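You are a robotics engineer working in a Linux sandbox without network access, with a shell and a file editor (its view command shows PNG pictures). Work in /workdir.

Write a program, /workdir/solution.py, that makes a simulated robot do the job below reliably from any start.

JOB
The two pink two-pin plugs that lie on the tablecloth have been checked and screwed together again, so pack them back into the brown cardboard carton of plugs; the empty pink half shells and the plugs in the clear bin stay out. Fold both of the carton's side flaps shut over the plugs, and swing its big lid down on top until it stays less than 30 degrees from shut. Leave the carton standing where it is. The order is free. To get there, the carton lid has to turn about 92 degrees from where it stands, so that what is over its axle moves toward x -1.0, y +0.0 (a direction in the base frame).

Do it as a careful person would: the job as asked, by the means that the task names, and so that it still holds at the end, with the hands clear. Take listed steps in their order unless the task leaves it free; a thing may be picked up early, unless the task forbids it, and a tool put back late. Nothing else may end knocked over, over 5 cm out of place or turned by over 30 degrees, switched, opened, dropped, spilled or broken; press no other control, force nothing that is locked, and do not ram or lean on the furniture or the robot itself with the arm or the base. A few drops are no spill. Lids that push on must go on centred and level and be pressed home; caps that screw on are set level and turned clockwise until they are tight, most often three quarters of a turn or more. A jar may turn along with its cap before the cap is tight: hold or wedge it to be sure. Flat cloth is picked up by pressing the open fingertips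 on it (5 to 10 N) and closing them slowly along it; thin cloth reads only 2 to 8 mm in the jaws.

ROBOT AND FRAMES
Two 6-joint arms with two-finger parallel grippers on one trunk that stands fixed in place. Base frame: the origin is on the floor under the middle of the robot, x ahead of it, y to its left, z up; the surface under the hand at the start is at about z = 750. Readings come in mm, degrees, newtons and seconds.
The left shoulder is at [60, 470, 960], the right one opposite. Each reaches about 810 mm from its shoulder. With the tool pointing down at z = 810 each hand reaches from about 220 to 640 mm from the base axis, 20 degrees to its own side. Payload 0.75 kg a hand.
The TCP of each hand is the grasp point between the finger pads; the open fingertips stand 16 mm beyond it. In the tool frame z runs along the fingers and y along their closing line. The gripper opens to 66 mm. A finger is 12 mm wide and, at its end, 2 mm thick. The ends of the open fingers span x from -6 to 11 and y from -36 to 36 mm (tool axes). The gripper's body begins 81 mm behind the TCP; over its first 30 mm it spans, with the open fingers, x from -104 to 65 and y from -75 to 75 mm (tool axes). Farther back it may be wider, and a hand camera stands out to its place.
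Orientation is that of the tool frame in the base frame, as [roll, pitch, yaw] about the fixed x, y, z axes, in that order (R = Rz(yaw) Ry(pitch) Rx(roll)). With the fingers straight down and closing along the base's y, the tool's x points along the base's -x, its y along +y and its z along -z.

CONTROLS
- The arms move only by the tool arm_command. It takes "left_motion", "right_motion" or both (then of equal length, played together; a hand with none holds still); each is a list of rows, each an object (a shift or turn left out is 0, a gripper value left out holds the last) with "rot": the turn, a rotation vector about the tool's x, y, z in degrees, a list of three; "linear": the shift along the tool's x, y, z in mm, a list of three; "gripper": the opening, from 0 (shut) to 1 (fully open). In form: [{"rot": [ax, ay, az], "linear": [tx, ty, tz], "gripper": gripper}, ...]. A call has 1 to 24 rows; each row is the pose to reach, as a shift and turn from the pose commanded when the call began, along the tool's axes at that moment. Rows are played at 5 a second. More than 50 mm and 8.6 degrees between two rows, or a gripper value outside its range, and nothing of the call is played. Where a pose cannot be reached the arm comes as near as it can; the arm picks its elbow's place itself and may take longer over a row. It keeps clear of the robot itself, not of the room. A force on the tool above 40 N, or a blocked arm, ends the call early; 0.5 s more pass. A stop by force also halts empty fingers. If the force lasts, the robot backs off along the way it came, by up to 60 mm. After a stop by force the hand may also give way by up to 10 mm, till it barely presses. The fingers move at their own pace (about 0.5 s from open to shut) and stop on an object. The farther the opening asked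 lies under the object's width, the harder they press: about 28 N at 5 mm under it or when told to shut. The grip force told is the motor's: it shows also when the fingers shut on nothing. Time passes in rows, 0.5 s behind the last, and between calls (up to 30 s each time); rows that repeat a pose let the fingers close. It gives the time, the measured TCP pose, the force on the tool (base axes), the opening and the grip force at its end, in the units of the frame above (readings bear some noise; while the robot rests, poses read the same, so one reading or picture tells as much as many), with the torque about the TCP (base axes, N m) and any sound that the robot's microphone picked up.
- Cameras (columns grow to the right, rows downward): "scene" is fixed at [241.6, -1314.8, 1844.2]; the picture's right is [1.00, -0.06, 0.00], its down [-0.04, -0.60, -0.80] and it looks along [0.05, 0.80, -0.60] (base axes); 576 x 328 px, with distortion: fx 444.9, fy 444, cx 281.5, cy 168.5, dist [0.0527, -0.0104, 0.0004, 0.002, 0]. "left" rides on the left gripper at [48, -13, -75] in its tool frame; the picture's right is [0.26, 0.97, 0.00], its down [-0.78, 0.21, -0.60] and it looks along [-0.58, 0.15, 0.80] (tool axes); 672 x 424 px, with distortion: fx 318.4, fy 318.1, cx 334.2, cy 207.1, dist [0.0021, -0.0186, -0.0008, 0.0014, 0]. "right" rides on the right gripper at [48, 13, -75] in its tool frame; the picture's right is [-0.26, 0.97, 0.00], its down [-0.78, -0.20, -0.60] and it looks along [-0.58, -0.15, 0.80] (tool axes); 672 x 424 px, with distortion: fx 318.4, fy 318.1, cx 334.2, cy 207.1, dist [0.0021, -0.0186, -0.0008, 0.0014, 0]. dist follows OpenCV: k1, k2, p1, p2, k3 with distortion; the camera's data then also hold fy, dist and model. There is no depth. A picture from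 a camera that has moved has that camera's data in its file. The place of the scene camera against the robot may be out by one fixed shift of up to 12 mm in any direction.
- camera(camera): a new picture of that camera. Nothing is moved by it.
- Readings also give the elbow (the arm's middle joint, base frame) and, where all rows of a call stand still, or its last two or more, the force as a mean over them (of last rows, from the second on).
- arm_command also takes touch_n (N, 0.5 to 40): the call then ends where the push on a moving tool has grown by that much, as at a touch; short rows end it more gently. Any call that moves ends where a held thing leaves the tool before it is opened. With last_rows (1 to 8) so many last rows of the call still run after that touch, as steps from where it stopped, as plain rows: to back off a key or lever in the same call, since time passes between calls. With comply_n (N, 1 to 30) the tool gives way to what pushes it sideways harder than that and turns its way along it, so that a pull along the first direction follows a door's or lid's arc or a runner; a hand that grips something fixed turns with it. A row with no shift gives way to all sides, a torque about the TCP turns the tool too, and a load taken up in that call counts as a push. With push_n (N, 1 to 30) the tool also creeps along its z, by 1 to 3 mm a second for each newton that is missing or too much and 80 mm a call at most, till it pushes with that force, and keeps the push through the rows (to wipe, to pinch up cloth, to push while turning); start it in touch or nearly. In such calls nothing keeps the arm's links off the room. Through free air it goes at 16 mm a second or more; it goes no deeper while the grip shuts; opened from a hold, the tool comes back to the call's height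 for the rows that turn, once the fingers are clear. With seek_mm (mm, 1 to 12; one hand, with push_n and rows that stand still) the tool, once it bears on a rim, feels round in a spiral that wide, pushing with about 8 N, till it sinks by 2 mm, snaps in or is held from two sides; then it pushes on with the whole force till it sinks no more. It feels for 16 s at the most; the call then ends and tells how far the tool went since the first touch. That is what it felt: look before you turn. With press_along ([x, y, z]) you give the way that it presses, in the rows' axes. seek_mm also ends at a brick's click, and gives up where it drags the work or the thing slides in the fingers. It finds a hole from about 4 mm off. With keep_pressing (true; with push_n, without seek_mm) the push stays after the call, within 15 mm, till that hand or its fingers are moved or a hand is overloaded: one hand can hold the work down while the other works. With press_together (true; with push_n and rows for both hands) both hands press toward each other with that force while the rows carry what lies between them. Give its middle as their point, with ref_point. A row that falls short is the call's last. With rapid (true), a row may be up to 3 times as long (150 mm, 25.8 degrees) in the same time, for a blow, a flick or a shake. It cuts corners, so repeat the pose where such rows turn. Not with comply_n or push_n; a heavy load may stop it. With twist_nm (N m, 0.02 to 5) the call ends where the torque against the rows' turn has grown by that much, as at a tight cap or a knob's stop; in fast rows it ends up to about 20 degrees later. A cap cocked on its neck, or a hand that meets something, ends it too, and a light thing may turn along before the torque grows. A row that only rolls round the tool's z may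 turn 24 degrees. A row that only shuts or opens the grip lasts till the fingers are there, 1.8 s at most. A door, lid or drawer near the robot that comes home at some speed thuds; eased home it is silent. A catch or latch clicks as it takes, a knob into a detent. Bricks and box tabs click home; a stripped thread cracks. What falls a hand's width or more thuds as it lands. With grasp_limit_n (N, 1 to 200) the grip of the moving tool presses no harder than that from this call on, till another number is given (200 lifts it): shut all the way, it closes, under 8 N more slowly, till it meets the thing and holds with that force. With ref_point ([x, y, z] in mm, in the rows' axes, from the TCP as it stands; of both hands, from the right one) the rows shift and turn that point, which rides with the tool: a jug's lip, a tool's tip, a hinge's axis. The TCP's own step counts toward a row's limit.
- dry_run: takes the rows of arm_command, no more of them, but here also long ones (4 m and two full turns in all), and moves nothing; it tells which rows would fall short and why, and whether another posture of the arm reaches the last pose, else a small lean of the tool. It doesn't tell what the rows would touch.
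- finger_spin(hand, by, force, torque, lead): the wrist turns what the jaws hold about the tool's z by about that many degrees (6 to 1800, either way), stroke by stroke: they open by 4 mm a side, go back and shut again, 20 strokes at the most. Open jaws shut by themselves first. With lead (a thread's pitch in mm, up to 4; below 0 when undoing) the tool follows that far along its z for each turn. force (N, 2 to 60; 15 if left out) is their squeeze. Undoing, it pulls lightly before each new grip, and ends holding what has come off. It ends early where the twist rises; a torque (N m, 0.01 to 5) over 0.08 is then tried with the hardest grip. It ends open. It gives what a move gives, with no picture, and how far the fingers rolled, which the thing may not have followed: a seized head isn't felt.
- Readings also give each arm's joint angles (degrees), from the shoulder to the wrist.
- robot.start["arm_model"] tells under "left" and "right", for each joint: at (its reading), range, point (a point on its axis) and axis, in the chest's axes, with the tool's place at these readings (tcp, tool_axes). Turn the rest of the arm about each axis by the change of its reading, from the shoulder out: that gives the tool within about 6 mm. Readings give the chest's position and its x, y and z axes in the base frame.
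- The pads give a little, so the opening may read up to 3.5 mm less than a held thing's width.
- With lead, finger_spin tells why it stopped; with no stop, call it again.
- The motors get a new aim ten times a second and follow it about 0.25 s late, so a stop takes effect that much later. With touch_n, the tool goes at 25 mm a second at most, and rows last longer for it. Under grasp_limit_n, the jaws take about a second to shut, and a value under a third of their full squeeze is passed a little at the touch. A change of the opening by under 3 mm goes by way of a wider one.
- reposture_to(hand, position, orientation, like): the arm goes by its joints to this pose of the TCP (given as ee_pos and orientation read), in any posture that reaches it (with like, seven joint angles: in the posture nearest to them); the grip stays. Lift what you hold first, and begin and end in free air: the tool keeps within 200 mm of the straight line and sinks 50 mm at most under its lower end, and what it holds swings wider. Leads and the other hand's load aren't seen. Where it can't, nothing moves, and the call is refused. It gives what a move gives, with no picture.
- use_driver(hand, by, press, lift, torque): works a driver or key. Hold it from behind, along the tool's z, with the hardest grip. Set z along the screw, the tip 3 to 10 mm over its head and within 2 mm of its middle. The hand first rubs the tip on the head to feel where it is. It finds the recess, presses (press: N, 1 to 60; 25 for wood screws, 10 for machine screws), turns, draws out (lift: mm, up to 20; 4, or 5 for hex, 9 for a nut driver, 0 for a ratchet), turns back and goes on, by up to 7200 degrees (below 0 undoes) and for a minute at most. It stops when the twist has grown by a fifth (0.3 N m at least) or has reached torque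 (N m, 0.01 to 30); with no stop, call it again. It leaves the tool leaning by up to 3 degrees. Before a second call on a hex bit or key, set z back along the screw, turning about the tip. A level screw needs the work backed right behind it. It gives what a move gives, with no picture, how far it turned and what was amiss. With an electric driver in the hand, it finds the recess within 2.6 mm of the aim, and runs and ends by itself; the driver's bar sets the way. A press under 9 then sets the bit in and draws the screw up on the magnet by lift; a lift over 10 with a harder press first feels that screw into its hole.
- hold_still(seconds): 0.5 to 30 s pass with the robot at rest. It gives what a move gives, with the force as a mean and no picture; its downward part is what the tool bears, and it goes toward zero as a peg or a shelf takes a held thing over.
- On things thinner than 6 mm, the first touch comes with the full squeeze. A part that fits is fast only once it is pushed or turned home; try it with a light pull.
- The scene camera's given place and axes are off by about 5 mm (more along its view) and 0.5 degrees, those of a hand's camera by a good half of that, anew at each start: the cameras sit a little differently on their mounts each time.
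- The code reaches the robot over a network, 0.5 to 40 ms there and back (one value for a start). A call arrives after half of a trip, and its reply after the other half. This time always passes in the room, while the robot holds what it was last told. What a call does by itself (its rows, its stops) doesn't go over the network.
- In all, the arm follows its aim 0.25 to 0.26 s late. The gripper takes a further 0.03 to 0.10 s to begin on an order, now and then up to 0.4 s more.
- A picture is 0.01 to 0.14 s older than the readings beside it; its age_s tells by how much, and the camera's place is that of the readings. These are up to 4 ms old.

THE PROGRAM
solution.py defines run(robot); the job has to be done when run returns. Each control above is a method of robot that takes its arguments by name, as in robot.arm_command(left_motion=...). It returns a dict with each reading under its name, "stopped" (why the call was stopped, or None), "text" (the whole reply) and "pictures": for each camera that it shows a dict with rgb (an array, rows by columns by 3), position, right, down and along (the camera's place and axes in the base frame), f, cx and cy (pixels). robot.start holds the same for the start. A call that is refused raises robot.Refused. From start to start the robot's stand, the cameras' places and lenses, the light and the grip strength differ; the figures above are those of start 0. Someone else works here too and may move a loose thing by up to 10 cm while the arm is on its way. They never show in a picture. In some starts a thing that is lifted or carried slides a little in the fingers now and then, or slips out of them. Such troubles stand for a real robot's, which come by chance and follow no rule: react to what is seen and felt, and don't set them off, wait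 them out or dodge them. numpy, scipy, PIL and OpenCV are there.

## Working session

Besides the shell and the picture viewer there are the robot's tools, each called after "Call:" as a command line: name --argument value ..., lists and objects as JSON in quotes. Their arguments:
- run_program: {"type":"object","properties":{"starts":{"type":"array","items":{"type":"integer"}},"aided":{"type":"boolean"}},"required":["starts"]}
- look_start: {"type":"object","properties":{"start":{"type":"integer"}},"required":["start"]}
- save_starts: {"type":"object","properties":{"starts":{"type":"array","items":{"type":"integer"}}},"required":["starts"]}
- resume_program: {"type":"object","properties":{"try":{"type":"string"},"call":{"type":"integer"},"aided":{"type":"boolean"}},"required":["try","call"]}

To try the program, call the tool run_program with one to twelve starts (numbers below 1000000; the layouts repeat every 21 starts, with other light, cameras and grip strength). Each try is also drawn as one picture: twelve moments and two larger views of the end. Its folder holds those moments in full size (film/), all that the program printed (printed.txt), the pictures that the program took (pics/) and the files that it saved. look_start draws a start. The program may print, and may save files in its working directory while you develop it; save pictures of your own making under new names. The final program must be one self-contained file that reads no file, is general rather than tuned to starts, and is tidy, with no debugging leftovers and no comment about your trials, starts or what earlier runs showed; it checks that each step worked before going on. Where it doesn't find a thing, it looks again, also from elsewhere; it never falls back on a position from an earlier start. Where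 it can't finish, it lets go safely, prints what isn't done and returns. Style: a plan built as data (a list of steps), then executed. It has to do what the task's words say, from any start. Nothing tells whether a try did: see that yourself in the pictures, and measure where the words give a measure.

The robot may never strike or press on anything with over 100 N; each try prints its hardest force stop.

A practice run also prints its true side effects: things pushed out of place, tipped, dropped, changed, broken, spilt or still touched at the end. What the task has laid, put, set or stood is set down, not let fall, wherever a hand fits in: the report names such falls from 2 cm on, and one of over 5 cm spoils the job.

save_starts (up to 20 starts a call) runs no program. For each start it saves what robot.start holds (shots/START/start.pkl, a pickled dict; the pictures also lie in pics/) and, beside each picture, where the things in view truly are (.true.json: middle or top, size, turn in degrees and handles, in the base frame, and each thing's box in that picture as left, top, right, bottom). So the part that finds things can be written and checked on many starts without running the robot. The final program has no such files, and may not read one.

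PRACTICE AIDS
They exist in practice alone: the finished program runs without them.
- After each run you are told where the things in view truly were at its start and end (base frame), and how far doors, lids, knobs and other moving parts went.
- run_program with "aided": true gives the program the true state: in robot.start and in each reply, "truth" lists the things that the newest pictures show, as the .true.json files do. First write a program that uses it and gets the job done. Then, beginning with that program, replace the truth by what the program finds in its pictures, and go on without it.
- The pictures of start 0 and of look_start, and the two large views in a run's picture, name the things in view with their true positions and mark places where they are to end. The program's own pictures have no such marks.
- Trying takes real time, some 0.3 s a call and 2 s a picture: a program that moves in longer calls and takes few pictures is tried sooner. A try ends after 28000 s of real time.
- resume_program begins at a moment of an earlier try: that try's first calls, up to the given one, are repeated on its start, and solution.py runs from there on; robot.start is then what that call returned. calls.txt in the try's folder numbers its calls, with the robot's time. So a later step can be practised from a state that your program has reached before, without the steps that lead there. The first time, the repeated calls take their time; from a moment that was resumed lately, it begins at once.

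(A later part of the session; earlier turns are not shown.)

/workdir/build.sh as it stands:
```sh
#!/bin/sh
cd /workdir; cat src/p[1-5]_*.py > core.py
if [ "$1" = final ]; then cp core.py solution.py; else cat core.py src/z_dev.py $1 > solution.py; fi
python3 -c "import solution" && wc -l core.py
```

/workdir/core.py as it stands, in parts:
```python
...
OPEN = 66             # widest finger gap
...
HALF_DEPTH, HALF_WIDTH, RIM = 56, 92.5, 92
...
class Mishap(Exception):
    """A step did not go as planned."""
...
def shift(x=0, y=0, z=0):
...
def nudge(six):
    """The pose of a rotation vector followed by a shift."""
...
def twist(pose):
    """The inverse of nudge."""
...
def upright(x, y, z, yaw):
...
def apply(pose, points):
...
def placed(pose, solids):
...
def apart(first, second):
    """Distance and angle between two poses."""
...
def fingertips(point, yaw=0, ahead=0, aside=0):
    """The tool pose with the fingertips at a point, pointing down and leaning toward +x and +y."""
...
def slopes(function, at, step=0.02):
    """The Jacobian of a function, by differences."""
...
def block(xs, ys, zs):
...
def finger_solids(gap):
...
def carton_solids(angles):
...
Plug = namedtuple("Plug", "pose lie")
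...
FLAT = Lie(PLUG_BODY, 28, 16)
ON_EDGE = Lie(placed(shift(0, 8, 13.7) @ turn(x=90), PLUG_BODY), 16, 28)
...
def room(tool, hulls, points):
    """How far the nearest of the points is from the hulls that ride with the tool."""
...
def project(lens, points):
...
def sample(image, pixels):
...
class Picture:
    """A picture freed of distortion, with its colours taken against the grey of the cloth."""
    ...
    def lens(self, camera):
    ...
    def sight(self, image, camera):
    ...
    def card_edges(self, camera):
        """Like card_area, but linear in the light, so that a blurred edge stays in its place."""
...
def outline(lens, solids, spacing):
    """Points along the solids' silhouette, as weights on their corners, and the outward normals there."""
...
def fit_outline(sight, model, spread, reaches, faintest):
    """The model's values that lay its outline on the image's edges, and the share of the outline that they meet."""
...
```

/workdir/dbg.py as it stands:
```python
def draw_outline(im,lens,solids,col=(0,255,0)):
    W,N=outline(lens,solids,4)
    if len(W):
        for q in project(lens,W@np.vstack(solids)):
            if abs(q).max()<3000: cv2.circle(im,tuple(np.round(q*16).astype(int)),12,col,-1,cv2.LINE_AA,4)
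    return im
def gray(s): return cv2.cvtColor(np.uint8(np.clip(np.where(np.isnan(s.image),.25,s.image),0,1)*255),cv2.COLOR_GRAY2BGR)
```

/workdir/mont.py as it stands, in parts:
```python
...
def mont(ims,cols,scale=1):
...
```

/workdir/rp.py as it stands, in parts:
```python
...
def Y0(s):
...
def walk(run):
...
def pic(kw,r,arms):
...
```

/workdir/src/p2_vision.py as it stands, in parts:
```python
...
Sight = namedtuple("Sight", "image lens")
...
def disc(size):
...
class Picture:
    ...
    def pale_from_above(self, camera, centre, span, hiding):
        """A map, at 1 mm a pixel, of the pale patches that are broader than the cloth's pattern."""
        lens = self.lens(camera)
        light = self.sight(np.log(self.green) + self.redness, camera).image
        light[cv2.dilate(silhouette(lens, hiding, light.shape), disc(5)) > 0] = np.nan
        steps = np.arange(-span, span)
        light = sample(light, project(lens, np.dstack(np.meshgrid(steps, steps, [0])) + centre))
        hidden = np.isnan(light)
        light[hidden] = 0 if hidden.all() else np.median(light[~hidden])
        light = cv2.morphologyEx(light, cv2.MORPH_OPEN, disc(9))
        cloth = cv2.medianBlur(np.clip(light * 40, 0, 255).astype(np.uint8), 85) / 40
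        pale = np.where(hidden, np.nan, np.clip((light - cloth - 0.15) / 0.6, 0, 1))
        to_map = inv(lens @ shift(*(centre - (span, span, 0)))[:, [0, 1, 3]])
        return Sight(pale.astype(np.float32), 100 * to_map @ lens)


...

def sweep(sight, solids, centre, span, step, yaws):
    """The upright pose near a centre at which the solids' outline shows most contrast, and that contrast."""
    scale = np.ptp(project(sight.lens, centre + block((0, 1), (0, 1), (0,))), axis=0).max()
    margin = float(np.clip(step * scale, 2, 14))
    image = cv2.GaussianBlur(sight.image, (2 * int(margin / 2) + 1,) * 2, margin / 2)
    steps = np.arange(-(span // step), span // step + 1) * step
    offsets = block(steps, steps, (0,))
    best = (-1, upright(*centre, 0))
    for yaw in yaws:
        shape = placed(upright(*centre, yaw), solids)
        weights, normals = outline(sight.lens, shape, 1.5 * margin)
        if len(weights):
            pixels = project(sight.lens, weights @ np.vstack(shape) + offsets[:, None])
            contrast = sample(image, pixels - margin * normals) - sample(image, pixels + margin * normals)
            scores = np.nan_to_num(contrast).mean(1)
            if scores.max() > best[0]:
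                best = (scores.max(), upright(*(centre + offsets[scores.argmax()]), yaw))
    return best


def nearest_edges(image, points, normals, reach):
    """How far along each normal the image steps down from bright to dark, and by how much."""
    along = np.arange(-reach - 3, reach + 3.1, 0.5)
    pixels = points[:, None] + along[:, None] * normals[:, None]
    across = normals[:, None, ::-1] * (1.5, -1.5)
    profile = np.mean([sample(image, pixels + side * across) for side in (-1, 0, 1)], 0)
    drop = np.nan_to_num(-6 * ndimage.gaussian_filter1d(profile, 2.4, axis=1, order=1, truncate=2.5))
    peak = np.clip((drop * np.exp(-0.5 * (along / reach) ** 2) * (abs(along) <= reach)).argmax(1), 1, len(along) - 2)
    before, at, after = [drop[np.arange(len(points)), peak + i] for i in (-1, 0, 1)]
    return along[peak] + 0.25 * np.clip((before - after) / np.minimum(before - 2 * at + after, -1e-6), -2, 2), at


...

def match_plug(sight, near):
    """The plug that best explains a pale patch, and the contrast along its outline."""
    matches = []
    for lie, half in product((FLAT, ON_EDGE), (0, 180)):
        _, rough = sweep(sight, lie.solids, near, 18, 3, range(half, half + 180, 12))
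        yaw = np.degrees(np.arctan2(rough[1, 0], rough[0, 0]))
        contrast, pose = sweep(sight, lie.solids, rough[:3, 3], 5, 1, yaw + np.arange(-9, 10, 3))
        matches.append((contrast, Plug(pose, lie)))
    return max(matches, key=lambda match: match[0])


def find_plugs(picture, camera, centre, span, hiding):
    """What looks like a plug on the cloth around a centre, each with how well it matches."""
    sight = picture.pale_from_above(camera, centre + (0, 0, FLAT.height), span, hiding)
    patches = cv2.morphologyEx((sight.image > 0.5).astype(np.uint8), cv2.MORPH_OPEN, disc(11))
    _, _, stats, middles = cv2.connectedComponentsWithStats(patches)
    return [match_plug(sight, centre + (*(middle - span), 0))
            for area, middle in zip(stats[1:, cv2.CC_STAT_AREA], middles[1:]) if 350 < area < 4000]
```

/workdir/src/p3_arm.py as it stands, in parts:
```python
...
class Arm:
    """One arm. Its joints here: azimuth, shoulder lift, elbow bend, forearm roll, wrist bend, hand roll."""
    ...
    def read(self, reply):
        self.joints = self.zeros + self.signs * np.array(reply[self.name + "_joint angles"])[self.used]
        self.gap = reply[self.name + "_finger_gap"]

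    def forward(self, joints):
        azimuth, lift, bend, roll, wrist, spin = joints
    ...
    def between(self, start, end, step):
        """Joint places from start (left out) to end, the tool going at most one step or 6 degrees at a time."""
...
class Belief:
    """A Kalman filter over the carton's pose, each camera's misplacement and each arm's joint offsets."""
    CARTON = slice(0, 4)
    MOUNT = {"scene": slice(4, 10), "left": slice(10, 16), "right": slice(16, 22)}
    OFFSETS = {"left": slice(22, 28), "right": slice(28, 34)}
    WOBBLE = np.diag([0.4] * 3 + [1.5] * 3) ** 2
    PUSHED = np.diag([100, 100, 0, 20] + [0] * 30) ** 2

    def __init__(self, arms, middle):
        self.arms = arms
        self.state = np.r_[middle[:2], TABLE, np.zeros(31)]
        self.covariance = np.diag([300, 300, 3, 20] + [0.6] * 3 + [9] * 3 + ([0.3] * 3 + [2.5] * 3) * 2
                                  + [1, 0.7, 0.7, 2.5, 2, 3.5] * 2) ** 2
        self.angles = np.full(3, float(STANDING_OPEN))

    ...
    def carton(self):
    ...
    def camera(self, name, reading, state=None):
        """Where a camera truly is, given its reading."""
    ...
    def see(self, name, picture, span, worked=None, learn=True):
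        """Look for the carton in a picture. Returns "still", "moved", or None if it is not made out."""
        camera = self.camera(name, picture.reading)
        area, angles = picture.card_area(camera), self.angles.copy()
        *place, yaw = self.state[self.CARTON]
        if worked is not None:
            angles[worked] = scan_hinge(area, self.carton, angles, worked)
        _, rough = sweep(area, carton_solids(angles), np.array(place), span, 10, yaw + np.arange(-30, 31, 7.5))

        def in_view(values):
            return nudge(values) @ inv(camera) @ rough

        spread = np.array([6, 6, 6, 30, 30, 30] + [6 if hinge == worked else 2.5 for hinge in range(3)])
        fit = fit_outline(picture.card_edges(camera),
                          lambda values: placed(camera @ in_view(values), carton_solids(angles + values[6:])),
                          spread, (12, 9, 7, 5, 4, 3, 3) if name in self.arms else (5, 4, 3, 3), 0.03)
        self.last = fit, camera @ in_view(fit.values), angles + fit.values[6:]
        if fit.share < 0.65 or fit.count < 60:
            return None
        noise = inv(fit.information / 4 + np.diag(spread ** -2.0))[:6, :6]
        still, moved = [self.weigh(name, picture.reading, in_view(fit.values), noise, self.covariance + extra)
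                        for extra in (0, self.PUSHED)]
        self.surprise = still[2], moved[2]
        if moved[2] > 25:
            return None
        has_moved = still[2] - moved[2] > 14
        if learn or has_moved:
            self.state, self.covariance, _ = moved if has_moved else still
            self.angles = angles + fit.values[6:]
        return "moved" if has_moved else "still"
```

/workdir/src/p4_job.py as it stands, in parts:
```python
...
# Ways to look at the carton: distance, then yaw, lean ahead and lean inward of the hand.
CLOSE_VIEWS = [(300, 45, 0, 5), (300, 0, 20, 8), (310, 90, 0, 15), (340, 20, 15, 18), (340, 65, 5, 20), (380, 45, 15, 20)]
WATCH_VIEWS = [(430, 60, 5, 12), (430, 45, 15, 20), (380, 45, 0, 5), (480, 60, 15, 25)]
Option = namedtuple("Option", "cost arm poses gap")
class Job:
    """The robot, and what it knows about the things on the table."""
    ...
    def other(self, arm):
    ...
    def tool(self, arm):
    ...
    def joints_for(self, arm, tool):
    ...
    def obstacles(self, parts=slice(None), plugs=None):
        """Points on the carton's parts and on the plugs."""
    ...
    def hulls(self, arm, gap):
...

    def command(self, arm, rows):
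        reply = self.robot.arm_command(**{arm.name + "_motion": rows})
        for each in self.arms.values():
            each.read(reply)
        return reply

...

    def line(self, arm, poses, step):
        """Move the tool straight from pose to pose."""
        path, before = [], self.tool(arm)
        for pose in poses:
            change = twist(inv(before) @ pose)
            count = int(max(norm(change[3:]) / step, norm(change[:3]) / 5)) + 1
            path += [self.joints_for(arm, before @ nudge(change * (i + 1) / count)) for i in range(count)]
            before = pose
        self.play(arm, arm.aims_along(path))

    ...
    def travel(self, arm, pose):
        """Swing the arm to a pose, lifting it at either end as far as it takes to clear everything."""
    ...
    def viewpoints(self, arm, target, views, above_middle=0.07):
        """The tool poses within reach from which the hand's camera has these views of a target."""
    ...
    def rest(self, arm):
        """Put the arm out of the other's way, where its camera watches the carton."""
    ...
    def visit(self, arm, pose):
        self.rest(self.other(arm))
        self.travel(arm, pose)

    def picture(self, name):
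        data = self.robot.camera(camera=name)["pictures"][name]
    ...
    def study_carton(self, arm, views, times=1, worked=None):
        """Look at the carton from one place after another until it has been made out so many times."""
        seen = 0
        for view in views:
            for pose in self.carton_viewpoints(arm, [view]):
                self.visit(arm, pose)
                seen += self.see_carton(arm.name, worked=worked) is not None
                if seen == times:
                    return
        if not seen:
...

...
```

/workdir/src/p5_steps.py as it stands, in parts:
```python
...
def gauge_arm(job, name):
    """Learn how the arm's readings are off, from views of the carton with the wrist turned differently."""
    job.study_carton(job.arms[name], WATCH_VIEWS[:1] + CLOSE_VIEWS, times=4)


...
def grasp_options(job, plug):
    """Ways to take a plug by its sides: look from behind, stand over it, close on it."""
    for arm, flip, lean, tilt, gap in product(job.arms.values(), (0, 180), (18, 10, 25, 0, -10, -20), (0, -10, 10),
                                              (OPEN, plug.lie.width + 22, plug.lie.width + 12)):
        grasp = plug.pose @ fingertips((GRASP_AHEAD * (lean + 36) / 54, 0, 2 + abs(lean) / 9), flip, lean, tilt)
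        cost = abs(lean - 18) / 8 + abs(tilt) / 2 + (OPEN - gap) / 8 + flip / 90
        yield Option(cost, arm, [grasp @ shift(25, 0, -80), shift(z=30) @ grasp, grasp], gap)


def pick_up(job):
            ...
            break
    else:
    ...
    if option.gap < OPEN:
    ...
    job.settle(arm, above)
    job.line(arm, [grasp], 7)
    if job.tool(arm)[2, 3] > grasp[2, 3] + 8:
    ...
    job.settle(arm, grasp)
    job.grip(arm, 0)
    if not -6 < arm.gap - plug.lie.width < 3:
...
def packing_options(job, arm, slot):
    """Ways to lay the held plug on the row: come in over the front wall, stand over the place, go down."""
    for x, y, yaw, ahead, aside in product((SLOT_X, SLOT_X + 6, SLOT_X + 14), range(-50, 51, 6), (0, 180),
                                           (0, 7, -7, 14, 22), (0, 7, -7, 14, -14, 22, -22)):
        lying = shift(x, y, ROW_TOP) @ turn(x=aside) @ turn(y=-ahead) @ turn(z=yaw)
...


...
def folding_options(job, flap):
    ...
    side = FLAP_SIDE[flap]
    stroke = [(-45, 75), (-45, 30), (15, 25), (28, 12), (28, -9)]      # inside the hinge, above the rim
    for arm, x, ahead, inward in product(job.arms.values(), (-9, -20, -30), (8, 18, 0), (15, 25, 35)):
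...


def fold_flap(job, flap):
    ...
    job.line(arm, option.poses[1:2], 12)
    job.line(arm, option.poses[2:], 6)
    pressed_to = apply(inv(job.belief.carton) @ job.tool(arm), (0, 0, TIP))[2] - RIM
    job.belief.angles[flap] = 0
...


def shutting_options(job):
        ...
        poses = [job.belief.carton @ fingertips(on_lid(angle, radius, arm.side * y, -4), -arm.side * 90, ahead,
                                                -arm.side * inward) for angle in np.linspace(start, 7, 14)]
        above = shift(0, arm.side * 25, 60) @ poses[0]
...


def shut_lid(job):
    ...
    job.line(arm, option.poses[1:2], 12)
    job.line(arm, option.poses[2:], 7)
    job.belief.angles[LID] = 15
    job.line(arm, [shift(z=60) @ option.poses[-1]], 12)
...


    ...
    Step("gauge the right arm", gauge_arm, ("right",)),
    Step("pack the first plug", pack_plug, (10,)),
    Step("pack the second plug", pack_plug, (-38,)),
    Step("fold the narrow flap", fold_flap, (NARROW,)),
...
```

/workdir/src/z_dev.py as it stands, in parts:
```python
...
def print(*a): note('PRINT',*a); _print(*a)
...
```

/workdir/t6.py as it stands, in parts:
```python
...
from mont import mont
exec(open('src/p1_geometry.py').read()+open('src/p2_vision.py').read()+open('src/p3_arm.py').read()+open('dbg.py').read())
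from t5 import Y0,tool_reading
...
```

Call:
run_program --starts '[4,3]' --aided true

```text
start 4: the program ran to its end; ended at 120 s after 84 calls; force stops 0; side effects: none; picture: runs/009_start4/film.png
truly, at the start (base frame, mm): upper-row plug middle [450.0, -222.0, 754.0], turned 0.0 degrees; upper-row plug middle [350.0, -222.0, 754.0], turned 0.0 degrees; narrow carton flap middle [454.0, -97.0, 863.0], turned to 103.2 degrees (shut 0.0, open 120.0); wide carton flap middle [453.0, 99.0, 868.0], turned to 105.4 degrees (shut 0.0, open 120.0); carton lid middle [528.0, 2.0, 900.0], turned to 106.6 degrees (shut 0.0, open 150.0); carton lock tab middle [391.0, -9.0, 843.0], turned to 165.1 degrees (shut 0.0, open 120.0); new pink plug middle [429.0, 68.0, 795.0], turned -90.0 degrees; new pink plug middle [429.0, 40.0, 795.0], turned -90.0 degrees; new pink plug middle [429.0, 12.0, 795.0], turned -90.0 degrees; plug cover middle [350.0, -222.0, 762.0], turned 0.0 degrees; new pink plug middle [430.0, -16.0, 795.0], turned -90.0 degrees; new pink plug middle [430.0, -74.0, 795.0], turned -90.0 degrees; plug pin middle [344.0, -199.0, 757.0], turned 0.0 degrees; plug pin middle [356.0, -199.0, 757.0], turned 0.0 degrees; new pink plug middle [430.0, -45.0, 795.0], turned -90.0 degrees; cardboard divider middle [453.0, -1.0, 786.0], turned -90.0 degrees
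truly, at the end (base frame, mm): upper-row plug middle [450.0, -222.0, 754.0], turned 0.0 degrees; upper-row plug middle [350.0, -222.0, 754.0], turned 0.0 degrees; narrow carton flap middle [454.0, -97.0, 863.0], turned to 103.2 degrees (shut 0.0, open 120.0); wide carton flap middle [453.0, 99.0, 868.0], turned to 105.4 degrees (shut 0.0, open 120.0); carton lid middle [528.0, 2.0, 900.0], turned to 106.6 degrees (shut 0.0, open 150.0); carton lock tab middle [391.0, -9.0, 843.0], turned to 165.1 degrees (shut 0.0, open 120.0); plug cover middle [350.0, -222.0, 762.0], turned 0.0 degrees; plug pin middle [344.0, -199.0, 757.0], turned 0.0 degrees; plug pin middle [356.0, -199.0, 757.0], turned 0.0 degrees; new pink plug middle [430.0, -74.0, 795.0], turned -90.0 degrees; new pink plug middle [429.0, 68.0, 795.0], turned -90.0 degrees; new pink plug middle [430.0, -45.0, 795.0], turned -90.0 degrees; new pink plug middle [429.0, 40.0, 795.0], turned -90.0 degrees; plug cover middle [450.0, -222.0, 762.0], turned 0.0 degrees; plug pin middle [444.0, -199.0, 757.0], turned 0.0 degrees; new pink plug middle [430.0, -16.0, 795.0], turned -90.0 degrees
truly, parts that move: narrow carton flap turns from 0 (shut) to 120 (open) degrees: 103.2 at the start, 103.2 to 103.2 on the way, 103.2 at the end; wide carton flap turns from 0 (shut) to 120 (open) degrees: 105.4 at the start, 105.4 to 105.4 on the way, 105.4 at the end; carton lid turns from 0 (shut) to 150 (open) degrees: 106.6 at the start, 106.6 to 106.6 on the way, 106.6 at the end; carton lock tab turns from 0 (shut) to 120 (open) degrees: 165.1 at the start, 165.1 to 165.1 on the way, 165.1 at the end
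Done: both plugs are packed, the flaps are folded and the lid is shut.

start 3: the program ran to its end; ended at 114 s after 84 calls; force stops 0; side effects: none; picture: runs/009_start3/film.png
truly, at the start (base frame, mm): upper-row plug middle [450.0, -272.0, 754.0], turned 0.0 degrees; upper-row plug middle [350.0, -272.0, 754.0], turned 0.0 degrees; narrow carton flap middle [454.0, -147.0, 863.0], turned to 103.2 degrees (shut 0.0, open 120.0); wide carton flap middle [453.0, 49.0, 868.0], turned to 105.4 degrees (shut 0.0, open 120.0); carton lid middle [528.0, -47.0, 900.0], turned to 106.6 degrees (shut 0.0, open 150.0); carton lock tab middle [391.0, -59.0, 843.0], turned to 165.1 degrees (shut 0.0, open 120.0); new pink plug middle [429.0, 18.0, 795.0], turned -90.0 degrees; plug cover middle [350.0, -272.0, 762.0], turned 0.0 degrees; new pink plug middle [429.0, -10.0, 795.0], turned -90.0 degrees; new pink plug middle [430.0, -124.0, 795.0], turned -90.0 degrees; plug pin middle [344.0, -249.0, 757.0], turned 0.0 degrees; plug pin middle [356.0, -249.0, 757.0], turned 0.0 degrees; new pink plug middle [429.0, -38.0, 795.0], turned -90.0 degrees; new pink plug middle [430.0, -95.0, 795.0], turned -90.0 degrees; new pink plug middle [430.0, -66.0, 795.0], turned -90.0 degrees; plug cover middle [450.0, -272.0, 762.0], turned 0.0 degrees
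truly, at the end (base frame, mm): upper-row plug middle [450.0, -272.0, 754.0], turned 0.0 degrees; upper-row plug middle [350.0, -272.0, 754.0], turned 0.0 degrees; narrow carton flap middle [454.0, -147.0, 863.0], turned to 103.2 degrees (shut 0.0, open 120.0); wide carton flap middle [453.0, 49.0, 868.0], turned to 105.4 degrees (shut 0.0, open 120.0); carton lid middle [528.0, -47.0, 900.0], turned to 106.6 degrees (shut 0.0, open 150.0); carton lock tab middle [391.0, -59.0, 843.0], turned to 165.1 degrees (shut 0.0, open 120.0); plug cover middle [350.0, -272.0, 762.0], turned 0.0 degrees; plug pin middle [344.0, -249.0, 757.0], turned 0.0 degrees; plug pin middle [356.0, -249.0, 757.0], turned 0.0 degrees; new pink plug middle [430.0, -124.0, 795.0], turned -90.0 degrees; new pink plug middle [429.0, 18.0, 795.0], turned -90.0 degrees; new pink plug middle [430.0, -95.0, 795.0], turned -90.0 degrees; new pink plug middle [429.0, -10.0, 795.0], turned -90.0 degrees; plug cover middle [450.0, -272.0, 762.0], turned 0.0 degrees; plug pin middle [444.0, -249.0, 757.0], turned 0.0 degrees; new pink plug middle [430.0, -66.0, 795.0], turned -90.0 degrees
truly, parts that move: narrow carton flap turns from 0 (shut) to 120 (open) degrees: 103.2 at the start, 103.2 to 103.2 on the way, 103.2 at the end; wide carton flap turns from 0 (shut) to 120 (open) degrees: 105.4 at the start, 105.4 to 105.4 on the way, 105.4 at the end; carton lid turns from 0 (shut) to 150 (open) degrees: 106.6 at the start, 106.6 to 106.6 on the way, 106.6 at the end; carton lock tab turns from 0 (shut) to 120 (open) degrees: 165.1 at the start, 165.1 to 165.1 on the way, 165.1 at the end
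Done: both plugs are packed, the flaps are folded and the lid is shut.
```

```bash
cd /workdir; cat > t8.py <<'E'
from rp import *
from scipy.optimize import least_squares
def collect(run,s):
    D=[];C=upright(454,Y0(s),750,0);A=np.array([103.2,105.4,106.6]);prev=None
    for i,name,kw,r,arms,B in walk(run):
        if name=='arm_command':
            prev,cur=(cur if prev is not None else arms['right'].joints),arms['right'].joints
        if 'last' in kw and kw['camera']=='right' and kw['result']:
            p=pic(kw,r,arms);cam=B.camera('right',p.reading)
            f=fit_outline(p.card_edges(cam),lambda v:placed(cam@nudge(v)@inv(cam)@C,carton_solids(A)),[6,6,6,30,30,30],(9,7,5,4,3,3),.03)
            if f.share>.8: D.append(dict(q=arms['right'].joints,dq=np.sign(cur-prev),reading=p.reading,true=cam@inv(nudge(f.values)),H=f.information,share=f.share))
    return arms['right'],D
pickle.dump({s:collect(f'runs/009_start{s}',s)[1] for s in(3,4)},open('cal.pkl','wb'))
E
python3 t8.py; cat > t9.py <<'E'
from rp import *
from scipy.optimize import least_squares
def torques(arm,q):
    T=arm.forward(q);J=slopes(lambda t:np.array([apply(arm.forward(t),(-5,0,-110))[2]]),q)[0]*57.3/90
    a=np.radians([q[1],q[1]-q[2]])
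    return np.array([0,np.cos(a[0])*.6+np.cos(a[1])*.4,-np.cos(a[1]),J[3],J[4],J[5]])
for s,D in pickle.load(open('cal.pkl','rb')).items():
    arm=Arm(pickle.load(open(f'runs/009_start{s}/log.pkl','rb'))[0][2],'right')
    for d in D: d['g']=torques(arm,d['q']);d['L']=np.linalg.cholesky(inv(inv(d['H']/2+1e-4*np.eye(6))+np.diag([.15]*3+[.5]*3)**2)).T
    print('start',s,len(D),'g range',np.min([d['g'] for d in D],0),np.max([d['g'] for d in D],0))
    for nm,feat in dict(const=lambda d:[],lin=lambda d:[d['g']],sgn=lambda d:[np.tanh(d['g']*20)],dirn=lambda d:[d['dq']],q=lambda d:[np.radians(d['q']-D[0]['q'])],all=lambda d:[d['g'],np.tanh(d['g']*20),d['dq']]).items():
        n=len(feat(D[0]));sg=np.r_[[1,.7,.7,2.5,2,3.5],[.3]*3,[2.5]*3,[1.]*6*n]
        def cam(x,d):
            o=x[:6]+sum(x[12+6*k:18+6*k]*f for k,f in enumerate(feat(d)))
            return arm.forward(d['q']+o)@inv(arm.forward(d['q']))@d['reading']@nudge(x[6:12])
        R=least_squares(lambda x:np.r_[np.concatenate([d['L']@twist(inv(d['true'])@cam(x,d)) for d in D]),x/sg],np.zeros(len(sg)),loss='soft_l1')
        E=np.array([apply(cam(R.x,d)@inv(d['true']),(454,Y0(s),830))-(454,Y0(s),830) for d in D])
        print(nm,round(R.cost,1),'err at carton',E.std(0),abs(E).max(0),np.round(R.x,2).tolist())
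E
python3 t9.py; grep -h travel runs/009_start*/notes.txt | sed 's/.*err \(\[[^]]*\]\).*/\1/' | tr -d '[]' | python3 -c "
import sys,numpy as np
a=np.loadtxt(sys.stdin);print(a.mean(0),a.std(0),abs(a).max(0))"
```

```text
start 3 37 g range [ 0.   0.4 -1.  -0.6 -0.6 -0. ] [ 0.   0.9 -0.8  0.5  0.1  0. ]
const 79.2 err at carton [0.5 0.5 0.9] [1.5 1.4 1.9] [-0.63, -0.16, -0.18, 1.84, 0.2, -5.14, 0.15, 0.3, 0.14, 0.19, -0.04, -7.16]
lin 77.7 err at carton [0.5 0.5 0.9] [1.4 1.3 1.8] [-0.63, -0.33, -0.45, 1.85, 0.22, -5.15, 0.13, 0.3, 0.14, 0.21, 0.09, -7.29, 0.0, 0.22, -0.29, -0.03, 0.19, -0.18]
sgn 78.7 err at carton [0.5 0.5 0.9] [1.5 1.4 1.9] [-0.62, -0.05, -0.06, 1.84, 0.23, -5.15, 0.16, 0.3, 0.14, 0.19, -0.04, -7.13, -0.0, -0.11, 0.13, -0.0, 0.02, -0.13]
dirn 77.8 err at carton [0.5 0.5 0.8] [1.4 1.5 1.9] [-0.62, -0.15, -0.17, 1.84, 0.21, -5.13, 0.15, 0.3, 0.14, 0.16, -0.03, -7.11, -0.01, 0.01, 0.01, -0.03, 0.03, -0.05]
q 74.6 err at carton [0.5 0.5 0.9] [1.4 1.2 1.8] [-0.62, -0.27, -0.14, 1.84, 0.14, -5.12, 0.15, 0.31, 0.14, 0.11, 0.13, -7.19, -0.08, -0.3, -0.19, -0.13, 0.01, -0.11]
all 75.7 err at carton [0.5 0.5 0.9] [1.4 1.5 1.8] [-0.62, -0.12, -0.18, 1.84, 0.25, -5.14, 0.13, 0.3, 0.14, 0.17, -0.0, -7.26, -0.0, 0.26, -0.36, -0.17, 0.09, -0.01, 0.0, -0.25, 0.38, 0.04, 0.01, -0.19, -0.02, 0.02, 0.02, -0.03, 0.03, -0.05]
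start 4 40 g range [ 0.   0.4 -1.  -0.6 -0.6 -0. ] [ 0.   0.9 -0.8  0.5  0.1  0. ]
const 113.7 err at carton [0.8 1.3 1.3] [2.2 3.3 3.7] [0.21, 0.48, 0.72, 1.84, -3.21, 3.81, -0.17, -0.12, -0.1, 2.15, 2.51, 2.78]
lin 96.9 err at carton [0.7 1.1 1. ] [2.  2.8 3.3] [0.24, 0.78, 0.24, 1.81, -3.18, 3.85, -0.15, -0.12, -0.09, 2.15, 2.79, 3.36, -0.0, -0.21, -0.69, -0.32, 0.56, -0.12]
sgn 105.7 err at carton [0.7 1.2 1.2] [2.  2.8 3.5] [0.21, 0.18, 0.25, 1.85, -3.11, 3.81, -0.17, -0.12, -0.09, 2.26, 2.61, 3.16, -0.0, 0.38, -0.55, -0.08, 0.16, -0.02]
dirn 105.9 err at carton [0.8 1.2 1.1] [2.3 3.  3.2] [0.23, 0.54, 0.79, 1.83, -3.25, 3.83, -0.17, -0.13, -0.1, 2.02, 2.5, 2.96, -0.01, 0.02, -0.05, -0.05, 0.02, -0.04]
q 85.9 err at carton [0.6 0.8 1. ] [1.4 2.1 2.6] [0.22, 0.62, 0.93, 1.78, -3.37, 3.86, -0.11, -0.12, -0.09, 2.32, 2.83, 3.54, -0.05, -0.26, -0.48, -0.36, 0.02, -0.09]
all 93.0 err at carton [0.7 1.  0.9] [2.1 2.2 3.1] [0.24, 0.27, 0.12, 1.8, -3.16, 3.87, -0.14, -0.12, -0.09, 2.12, 2.58, 3.74, -0.0, -0.22, -0.6, -0.3, 0.25, -0.01, -0.0, 0.59, -0.24, -0.02, 0.09, -0.15, -0.0, 0.0, -0.03, -0.02, -0.01, -0.06]
[ 0.01882353 -0.00588235 -0.22941176] [1.08416345 1.14350884 2.32104558] [3.3 3.  6.7]
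```

```bash
cd /workdir; cat > t10.py <<'E'
from rp import *
class R: pass
def setup(y0):
    r=R();r.start=pickle.load(open('shots/4/start.pkl','rb'));j=Job(r);j.belief.state[:4]=454,y0,750,0;j.belief.angles[:]=103.2,105.4,106.6;return j
pc=Picture(pickle.load(open('shots/4/start.pkl','rb'))['pictures']['right'],placed(inv(setup(0).arms['right'].mount),finger_solids(66)))
WOB=np.diag([.2]*3+[.8]*3)**2
def info(j,v,row=.07):
    arm=j.arms['right'];B=j.belief
    P=j.viewpoints(arm,apply(B.carton,(0,0,80)),[v],row)
    if not P or room(P[0],j.hulls(arm,66),j.obstacles())<45 or P[0][2,3]<840: return None
    arm.joints=j.joints_for(arm,P[0])
    if arm.joints[2]<20: return None
    cam=P[0]@arm.mount;S=placed(B.carton,carton_solids(B.angles));L=pc.lens(cam);W,N=outline(L,S,4)
    ok=np.isfinite(sample(pc.sight(pc.green,cam).image,project(L,W@np.vstack(S))[None])[0]);W,N=W[ok],N[ok]
    if ok.sum()<150: return None
    J=slopes(lambda x:(project(L,W@np.vstack(placed(cam@nudge(x)@inv(cam)@B.carton,carton_solids(B.angles+x[6:]))))*N).sum(1),np.zeros(9))
    noise=inv(J.T@J*.7/2.25/2+np.diag(np.array([6,6,6,30,30,30,2.5,2.5,2.5])**-2.))[:6,:6]+WOB
    seen=inv(cam)@B.carton
    M=slopes(lambda x:twist(inv(B.camera('right',cam,x))@upright(*x[:4])@inv(seen)),B.state)
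    return M.T@inv(noise)@M
def targets(j):
    arm=j.arms['right'];B=j.belief;out=[]
    for p in(fingertips((-3,10,56),0,24,3),fingertips((-3,-35,56),0,24,0),fingertips((-4,-209,4),90,0,20),fingertips((-104,-209,4),90,0,20)):
        q=j.joints_for(arm,B.carton@p)
        out.append(slopes(lambda x:apply(inv(upright(*x[:4]))@arm.forward(q+x[28:34]),(0,0,16)),B.state))
    return out
V=list(product((230,290,360),(-20,0,25,50,75,100,120),(-20,-5,10,25,40),(-20,-5,10,25,40)))
js=[setup(y) for y in(-50,0,50)];I=[{v:info(j,v) for v in V} for j in js];T=[targets(j) for j in js]
sg=np.array([300,300,3,20]+[.6]*3+[9]*3+([.3]*3+[2.5,2.5,5])*2+[1,.7,.7,2.5,2,3.5]*2)
def err(views,k):
    H=np.diag(sg**-2.)+sum(I[k][v] for v in views if I[k][v] is not None);P=inv(H)
    return np.array([np.sqrt(np.diag(t@P@t.T)) for t in T[k]])
def cost(views): return sum((lambda e:(e[:2]**2).sum()+(e[2:,2]**2).sum()*1.5)(err(views,k)) for k in range(3))
old=[(430,60,5,12),(300,45,0,5),(300,0,20,8),(310,90,0,15)]
for k in range(3):
    for v in old: I[k][v]=info(js[k],v)
print('old',err(old,1).tolist() and err(old,1))
V=[v for v in V if all(i[v] is not None for i in I[:2])]
S=old[:1]
for n in range(7):
    S.append(min((v for v in V if v not in S),key=lambda v:cost(S+[v])));print(S[-1],[I[k][S[-1]] is not None for k in range(3)],round(cost(S),1),err(S,1).ravel(),err(S,2).ravel())
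E
python3 t10.py
```

```text
old [[1.7 1.5 2.6]
 [1.7 1.5 2.5]
 [2.9 2.1 2.3]
 [2.9 2.8 2.2]]
(230, 0, 40, -5) [True, True, True] 168.2 [2.6 2.7 2.6 2.8 2.6 2.5 4.3 3.9 2.3 4.4 3.2 2.2] [2.4 2.8 2.6 2.6 2.6 2.5 4.1 3.8 2.3 4.1 3.2 2.2]
(290, 120, -20, 40) [True, True, True] 60.7 [1.  0.9 1.9 1.  0.9 1.9 1.8 1.3 1.8 1.9 1.8 1.8] [1.  0.9 1.9 1.  0.9 1.9 1.8 1.3 1.8 1.9 1.9 1.8]
(230, 120, 40, -20) [True, True, True] 27.6 [0.9 0.7 1.2 0.9 0.7 1.1 1.5 1.1 1.1 1.6 1.3 1.2] [0.9 0.8 1.1 0.9 0.7 1.1 1.5 1.2 1.1 1.6 1.4 1.1]
(360, -20, 25, 40) [True, True, True] 20.9 [0.7 0.7 1.  0.8 0.7 1.  1.4 1.  1.  1.5 1.2 1. ] [0.8 0.7 1.  0.8 0.7 1.  1.4 1.1 0.9 1.4 1.2 1. ]
(290, 100, -20, 40) [True, True, True] 16.9 [0.7 0.6 0.9 0.7 0.6 0.9 1.1 0.9 0.9 1.1 1.1 0.9] [0.7 0.7 0.9 0.7 0.6 0.8 1.1 0.9 0.8 1.1 1.1 0.9]
(230, 50, 40, -20) [True, True, True] 14.3 [0.6 0.6 0.8 0.6 0.6 0.8 1.  0.8 0.8 1.1 0.9 0.9] [0.7 0.7 0.8 0.6 0.6 0.8 1.  0.8 0.8 1.  1.  0.8]
(230, -20, 10, 40) [True, True, True] 12.4 [0.6 0.5 0.8 0.6 0.5 0.7 0.8 0.7 0.7 0.8 0.8 0.8] [0.7 0.6 0.7 0.6 0.5 0.7 0.8 0.7 0.7 0.8 0.8 0.8]
```

```bash
cd /workdir; sed -i 's/^V=list.*/V=list(product((250,300,360),(-15,0,25,50,75,100,115),(-15,0,15,32),(-12,0,15,32)))/' t10.py; python3 t10.py | cut -c1-140
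```

```text
old [[1.7 1.5 2.6]
 [1.7 1.5 2.5]
 [2.9 2.1 2.3]
 [2.9 2.8 2.2]]
(250, -15, 32, 0) [True, True, True] 187.1 [2.5 2.4 2.9 2.8 2.4 2.8 4.7 3.8 2.7 4.8 3.1 2.5] [2.3 2.5 3.  2.6 2.4 2.9 4.4 3.7 2.8 4.5 3.1 2.
(250, -15, -15, 32) [True, True, True] 68.5 [1.6 1.5 1.7 1.6 1.5 1.7 2.  2.  1.6 2.1 2.2 1.6] [1.5 1.7 1.7 1.6 1.5 1.6 2.  2.  1.5 2.  2.3 1
(300, 100, -15, 32) [True, True, True] 38.8 [1.  0.8 1.4 0.9 0.8 1.4 1.4 1.1 1.3 1.4 1.7 1.4] [1.  0.9 1.4 0.9 0.8 1.4 1.4 1.1 1.3 1.4 1.7 1
(250, 115, 32, -12) [True, True, True] 26.4 [0.8 0.7 1.1 0.8 0.7 1.1 1.1 0.9 1.1 1.2 1.2 1.2] [0.8 0.8 1.1 0.7 0.7 1.1 1.1 0.9 1.1 1.2 1.3 1
(250, -15, 32, 32) [True, True, True] 22.4 [0.7 0.7 1.1 0.7 0.6 1.  1.  0.9 1.  1.  1.  1.1] [0.7 0.8 1.  0.7 0.6 1.  1.  0.8 1.  1.  1.  1.
(300, 115, -15, 32) [True, True, True] 19.6 [0.7 0.6 1.  0.6 0.6 1.  0.9 0.8 1.  1.  1.  1.1] [0.7 0.7 1.  0.6 0.6 0.9 0.9 0.8 1.  0.9 1.  1
(250, 75, 32, -12) [True, True, True] 17.2 [0.7 0.6 0.9 0.6 0.5 0.9 0.9 0.8 0.9 0.9 0.9 1. ] [0.7 0.7 0.9 0.6 0.6 0.8 0.9 0.8 0.9 0.9 0.9 1.
```

```bash
cd /workdir; cat > t11.py <<'E'
from rp import *
ims=[]
for s in(3,4):
    c=[]
    for i,name,kw,r,arms,B in walk(f'runs/009_start{s}'):
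        if 'last' in kw and kw['camera']=='right':
            p=pic(kw,r,arms);cam=B.camera('right',p.reading);P=np.array([680,Y0(s)-130,758.]);u=project(p.lens(cam),P).astype(int)
            if 50<u[0]<620 and 50<u[1]<370 and not p.hidden[u[1]-20:u[1]+20,u[0]-20:u[0]+20].any(): c.append((norm(P-cam[:3,3]),r['pictures']['right']['rgb'][u[1]-50:u[1]+50,u[0]-50:u[0]+50,::-1]))
    c.sort(key=lambda a:a[0]);ims+=[cv2.resize(a[1],None,fx=3,fy=3,interpolation=cv2.INTER_CUBIC) for a in c[:3]];print([round(a[0]) for a in c[:3]])
cv2.imwrite('v/a.png',mont(ims,3))
E
python3 t11.py; python3 - <<'E'
import json,glob
seen=set()
for f in glob.glob('/workdir/shots/*/pics/*true.json'):
    d=json.load(open(f)); d=d.get('things',d) if isinstance(d,dict) else d
    seen|={t['name'] for t in d}
print(seen)
E
```

```text
[415, 420, 423]
[393, 402, 406]
{'plug pin', 'case screw', 'carton lid', 'carton lock tab', 'plug cover', 'wide carton flap', 'upper-row plug', 'cardboard divider', 'narrow carton flap', 'new pink plug', 'plug carton'}
```

View /workdir/v/a.png

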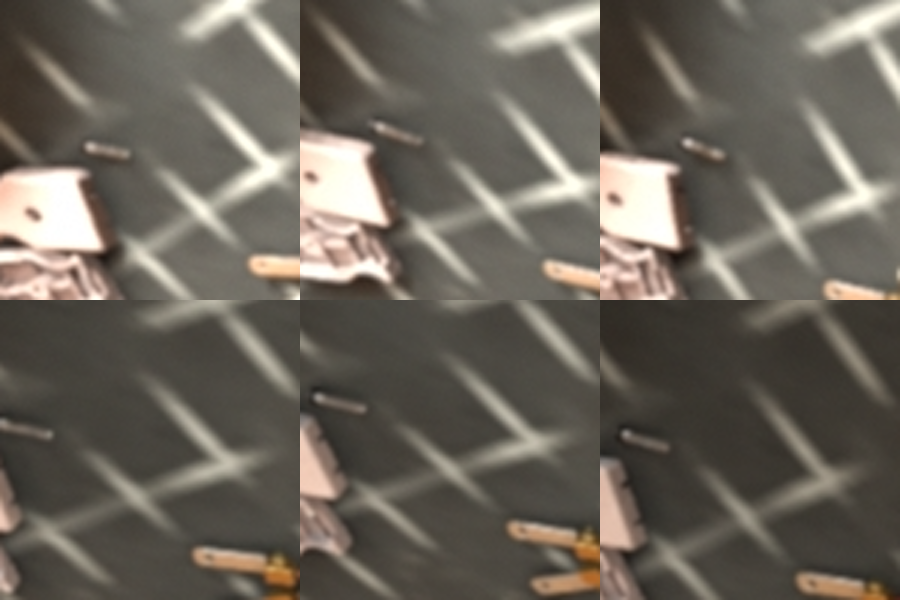

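```bash
cd /workdir; cat > ed.py <<'E'
def sub(f,a,b):
    f='/workdir/src/'+f; s=open(f).read(); assert s.count(a)==1,(f,a,s.count(a)); open(f,'w').write(s.replace(a,b))
def cut(f,a,b,new):
    f='/workdir/src/'+f; s=open(f).read(); i=s.index(a); j=s.index(b,i) if b else len(s); open(f,'w').write(s[:i]+new+s[j:])
E
python3 - <<'E'
from ed import *
f='p2_vision.py'
sub(f,'''        pale = np.where(hidden, np.nan, np.clip((light - cloth - 0.15) / 0.6, 0, 1))
''','')
sub(f,'Sight(pale.astype(np.float32), 100','Sight(np.where(hidden, np.nan, light - cloth).astype(np.float32), 100')
cut(f,'def sweep(','def nearest_edges','''def sweep(sight, shapes, centre, span, step, yaws):
    """The most contrast that the shapes' outlines show, standing upright near a centre, and the pose that gives it."""
    scale = np.ptp(project(sight.lens, centre + block((0, 1), (0, 1), (0,))), axis=0).max()
    margin = float(np.clip(step * scale, 2, 14))
    image = cv2.GaussianBlur(sight.image, (2 * int(margin / 2) + 1,) * 2, margin / 2)
    steps = np.arange(-(span // step), span // step + 1) * step
    offsets = block(steps, steps, (0,))
    best = (-np.inf, None)
    for yaw in yaws:
        scores = np.zeros(len(offsets))
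        for shape in shapes:
            solids = placed(upright(*centre, yaw), shape)
            weights, normals = outline(sight.lens, solids, 1.5 * margin)
            if len(weights):
                pixels = project(sight.lens, weights @ np.vstack(solids) + offsets[:, None])
                contrast = sample(image, pixels - margin * normals) - sample(image, pixels + margin * normals)
                scores += np.nan_to_num(contrast).mean(1) / len(shapes)
        if scores.max() > best[0]:
            best = (scores.max(), upright(*(centre + offsets[scores.argmax()]), yaw))
    return best


''')
cut(f,'def match_plug',None,'''def match_plug(sight, near):
    """How well a plug explains a pale patch, and that plug. Its sides may be lit or dark; its top is always lit."""
    matches = []
    for (lie, doubt), half in product(((FLAT, 0), (ON_EDGE, 0.04)), (0, 180)):
        shapes = lie.solids, [solid[solid[:, 2] > lie.height / 2] for solid in lie.solids]
        _, rough = sweep(sight, shapes, near, 18, 3, range(half, half + 180, 12))
        yaw = np.degrees(np.arctan2(rough[1, 0], rough[0, 0]))
        contrast, pose = sweep(sight, shapes, rough[:3, 3], 5, 1, yaw + np.arange(-8, 9, 2))
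        matches.append((contrast - doubt, Plug(pose, lie)))
    match_plug.all = matches
    return max(matches, key=lambda match: match[0])


def find_plugs(picture, camera, centre, span, hiding):
    """What looks like a plug on the cloth around a centre, each with how well it matches."""
    pale, lens = picture.pale_from_above(camera, centre + (0, 0, FLAT.height), span, hiding)
    patches = cv2.morphologyEx((pale > 0.35).astype(np.uint8), cv2.MORPH_OPEN, disc(13))
    count, labels, stats, middles = cv2.connectedComponentsWithStats(patches)
    found = []
    for label in range(1, count):
        if 400 < stats[label, cv2.CC_STAT_AREA] < 4000:
            level = float(np.percentile(pale[labels == label], 70))
            found.append(match_plug(Sight(np.clip(pale / level, 0, 1), lens), centre + (*(middles[label] - span), 0)))
    return found


''')
f='p3_arm.py'
sub(f,'sweep(area, carton_solids(angles),','sweep(area, [carton_solids(angles)],')
sub(f,'[0.4] * 3 + [1.5] * 3','[0.2] * 3 + [0.9] * 3')
sub(f,'[0.3] * 3 + [2.5] * 3','[0.3] * 3 + [2.5, 2.5, 4.5]')
sub(f,'fit.information / 4','fit.information / 2')
sub(f,'moved[2] > 25','moved[2] > 35')
sub(f,'moved[2] > 14','moved[2] > 20')
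f='p4_job.py'
cut(f,'CLOSE_VIEWS =','WATCH_VIEWS =','''CLOSE_VIEWS = [(300, 45, 0, 5), (300, 105, -15, 32), (250, 110, 32, -12), (250, -15, 32, 0), (250, -15, -15, 32),
               (250, -15, 32, 32), (340, 65, 5, 20), (380, 45, 15, 20)]
''')
cut(f,'    def command(','    def line(','''    def command(self, arm, rows, aim):
        """Play rows that end at an aim. Returns why the arm did not get there, or None."""
        reply = self.robot.arm_command(**{arm.name + "_motion": rows})
        for each in self.arms.values():
            each.read(reply)
        arm.aim = aim
        if reply["stopped"] or apart(arm.forward(arm.joints), arm.forward(aim))[0] > 45:
            arm.aim = arm.joints
            return reply["stopped"] or "it fell short"
        return None

    def play(self, arm, aims):
        """Send the arm through these aims, and make sure that it followed and still has its load."""
        steps = [arm.aim]
        for aim in aims + aims[-1:]:
            steps += arm.between(steps[-1], aim, 42)
        for first in range(1, len(steps), 24):
            part = steps[first:first + 24]
            rows = [twist(inv(arm.forward(arm.aim)) @ arm.forward(aim)).tolist() for aim in part]
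            halt = self.command(arm, [{"rot": row[:3], "linear": row[3:]} for row in rows], part[-1])
            if arm.held and halt:
                self.grip(arm, 0)
            if arm.held and arm.gap < arm.held.lie.width / 2:
                arm.held = None
                x, y, _ = apply(inv(self.belief.carton), self.tool(arm)[:3, 3])
                self.slipped += abs(x) < HALF_DEPTH + 50 and abs(y) < HALF_WIDTH + 50
                raise Mishap("the plug slipped out of the fingers")
            if halt:
                raise Mishap(f"the {arm.name} arm was halted: {halt}")

    def grip(self, arm, gap):
        """Move the fingers; a stop by force halts them and relieves the hand, so they are then told once more."""
        for _ in range(2):
            if not self.command(arm, [{"gripper": gap / OPEN}] * 2, arm.aim):
                return

''')
sub(f,'''        self.gap = 0''' if 0 else '''                self.visit(arm, pose)
                seen +=''','''                self.visit(arm, pose)
                seen +=''')
sub(f,'''        self.rest(self.other(arm))
        self.travel(arm, pose)
''','''        self.rest(self.other(arm))
        if max(apart(self.tool(arm), pose)) > 6:
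            self.travel(arm, pose)
''')
f='p3_arm.py'
sub(f,'''        self.gap = reply[self.name + "_finger_gap"]
''','''        self.gap = reply[self.name + "_finger_gap"]
        self.upward_force = reply[self.name + "_force"][2]
''')
f='p5_steps.py'
sub(f,'CLOSE_VIEWS, times=4)','CLOSE_VIEWS, times=6)')
sub(f,'(18, 10, 25, 0, -10, -20)','(20, 12, 26, 0, -10, -20)')
sub(f,'0, 2 + abs(lean) / 9)','0, 3 + lean / 5 if lean > 0 else 3 - lean / 10)')
sub(f,'abs(lean - 18) / 8','abs(lean - 20) / 8')
cut(f,'    job.line(arm, [grasp], 7)','    job.grip(arm, 0)','''    job.line(arm, [shift(z=14) @ grasp], 7)
    friction = arm.upward_force
    job.line(arm, [grasp], 4)
    if job.tool(arm)[2, 3] > grasp[2, 3] + 7:
        job.line(arm, [above], 10)
        raise Mishap("the fingers came down on something")
    if arm.upward_force > friction + 5:      # pressed on the cloth, the fingers would drag as they shut
        job.line(arm, [shift(z=2) @ job.tool(arm)], 4)
''')
sub(f,'range(-50, 51, 6)','range(-48, 49, 4)')
sub(f,'(0, 7, -7, 14, 22), (0, 7, -7, 14, -14, 22, -22)','(0, 5, 10, -7, 16, 24), (0, 6, -6, 12, -12, 22, -22)')
sub(f,'pack_plug, (10,)','pack_plug, (24,)');sub(f,'pack_plug, (-38,)','pack_plug, (-28,)')
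sub(f,'(28, 12), (28, -9)]','(28, 12), (28, -6)]')
sub(f,'''    job.line(arm, option.poses[2:], 6)
''','''    job.line(arm, option.poses[2:-1], 6)
    job.line(arm, option.poses[-1:], 1.5)
''')
sub(f,'np.linspace(start, 7, 14)','np.linspace(start, 8, 14)')
sub(f,'''    job.line(arm, option.poses[2:], 7)
''','''    job.line(arm, option.poses[2:-2], 7)
    job.line(arm, option.poses[-2:], 3)
''')
E
./build.sh; cat > t12.py <<'E'
from rp import *
ims=[]
for run in sys.argv[1:]:
  s=int(run.split('start')[1].strip('/'))
  for i,name,kw,r,arms,B in walk(run):
    if 'found' in kw:
        p=pic(kw,r,arms);cam=B.camera(kw['camera'],p.reading);c=np.r_[kw['centre'][:2],B.state[2]]
        old=match_plug;out=[]
        def match_plug(s,n):
            r=old(s,n);out.append((np.round(r[1].pose[:2,3]-(0,Y0(s0)-222)).astype(int).tolist(),yaw(r[1].pose),np.round([m[0] for m in match_plug.all],2).tolist()));return r
        s0=s;find_plugs(p,cam,c,kw['span'],placed(B.carton,carton_solids(B.angles)));match_plug=old
        print(s,i,kw['span'],out)
E
python3 t12.py runs/008_start4
```

```text
978 core.py
4 23 250 []
4 25 110 []
4 27 110 []
4 38 250 []
4 40 110 []
4 42 110 []
4 50 250 []
4 52 110 []
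4 54 110 []
4 71 250 []
4 74 110 []
```

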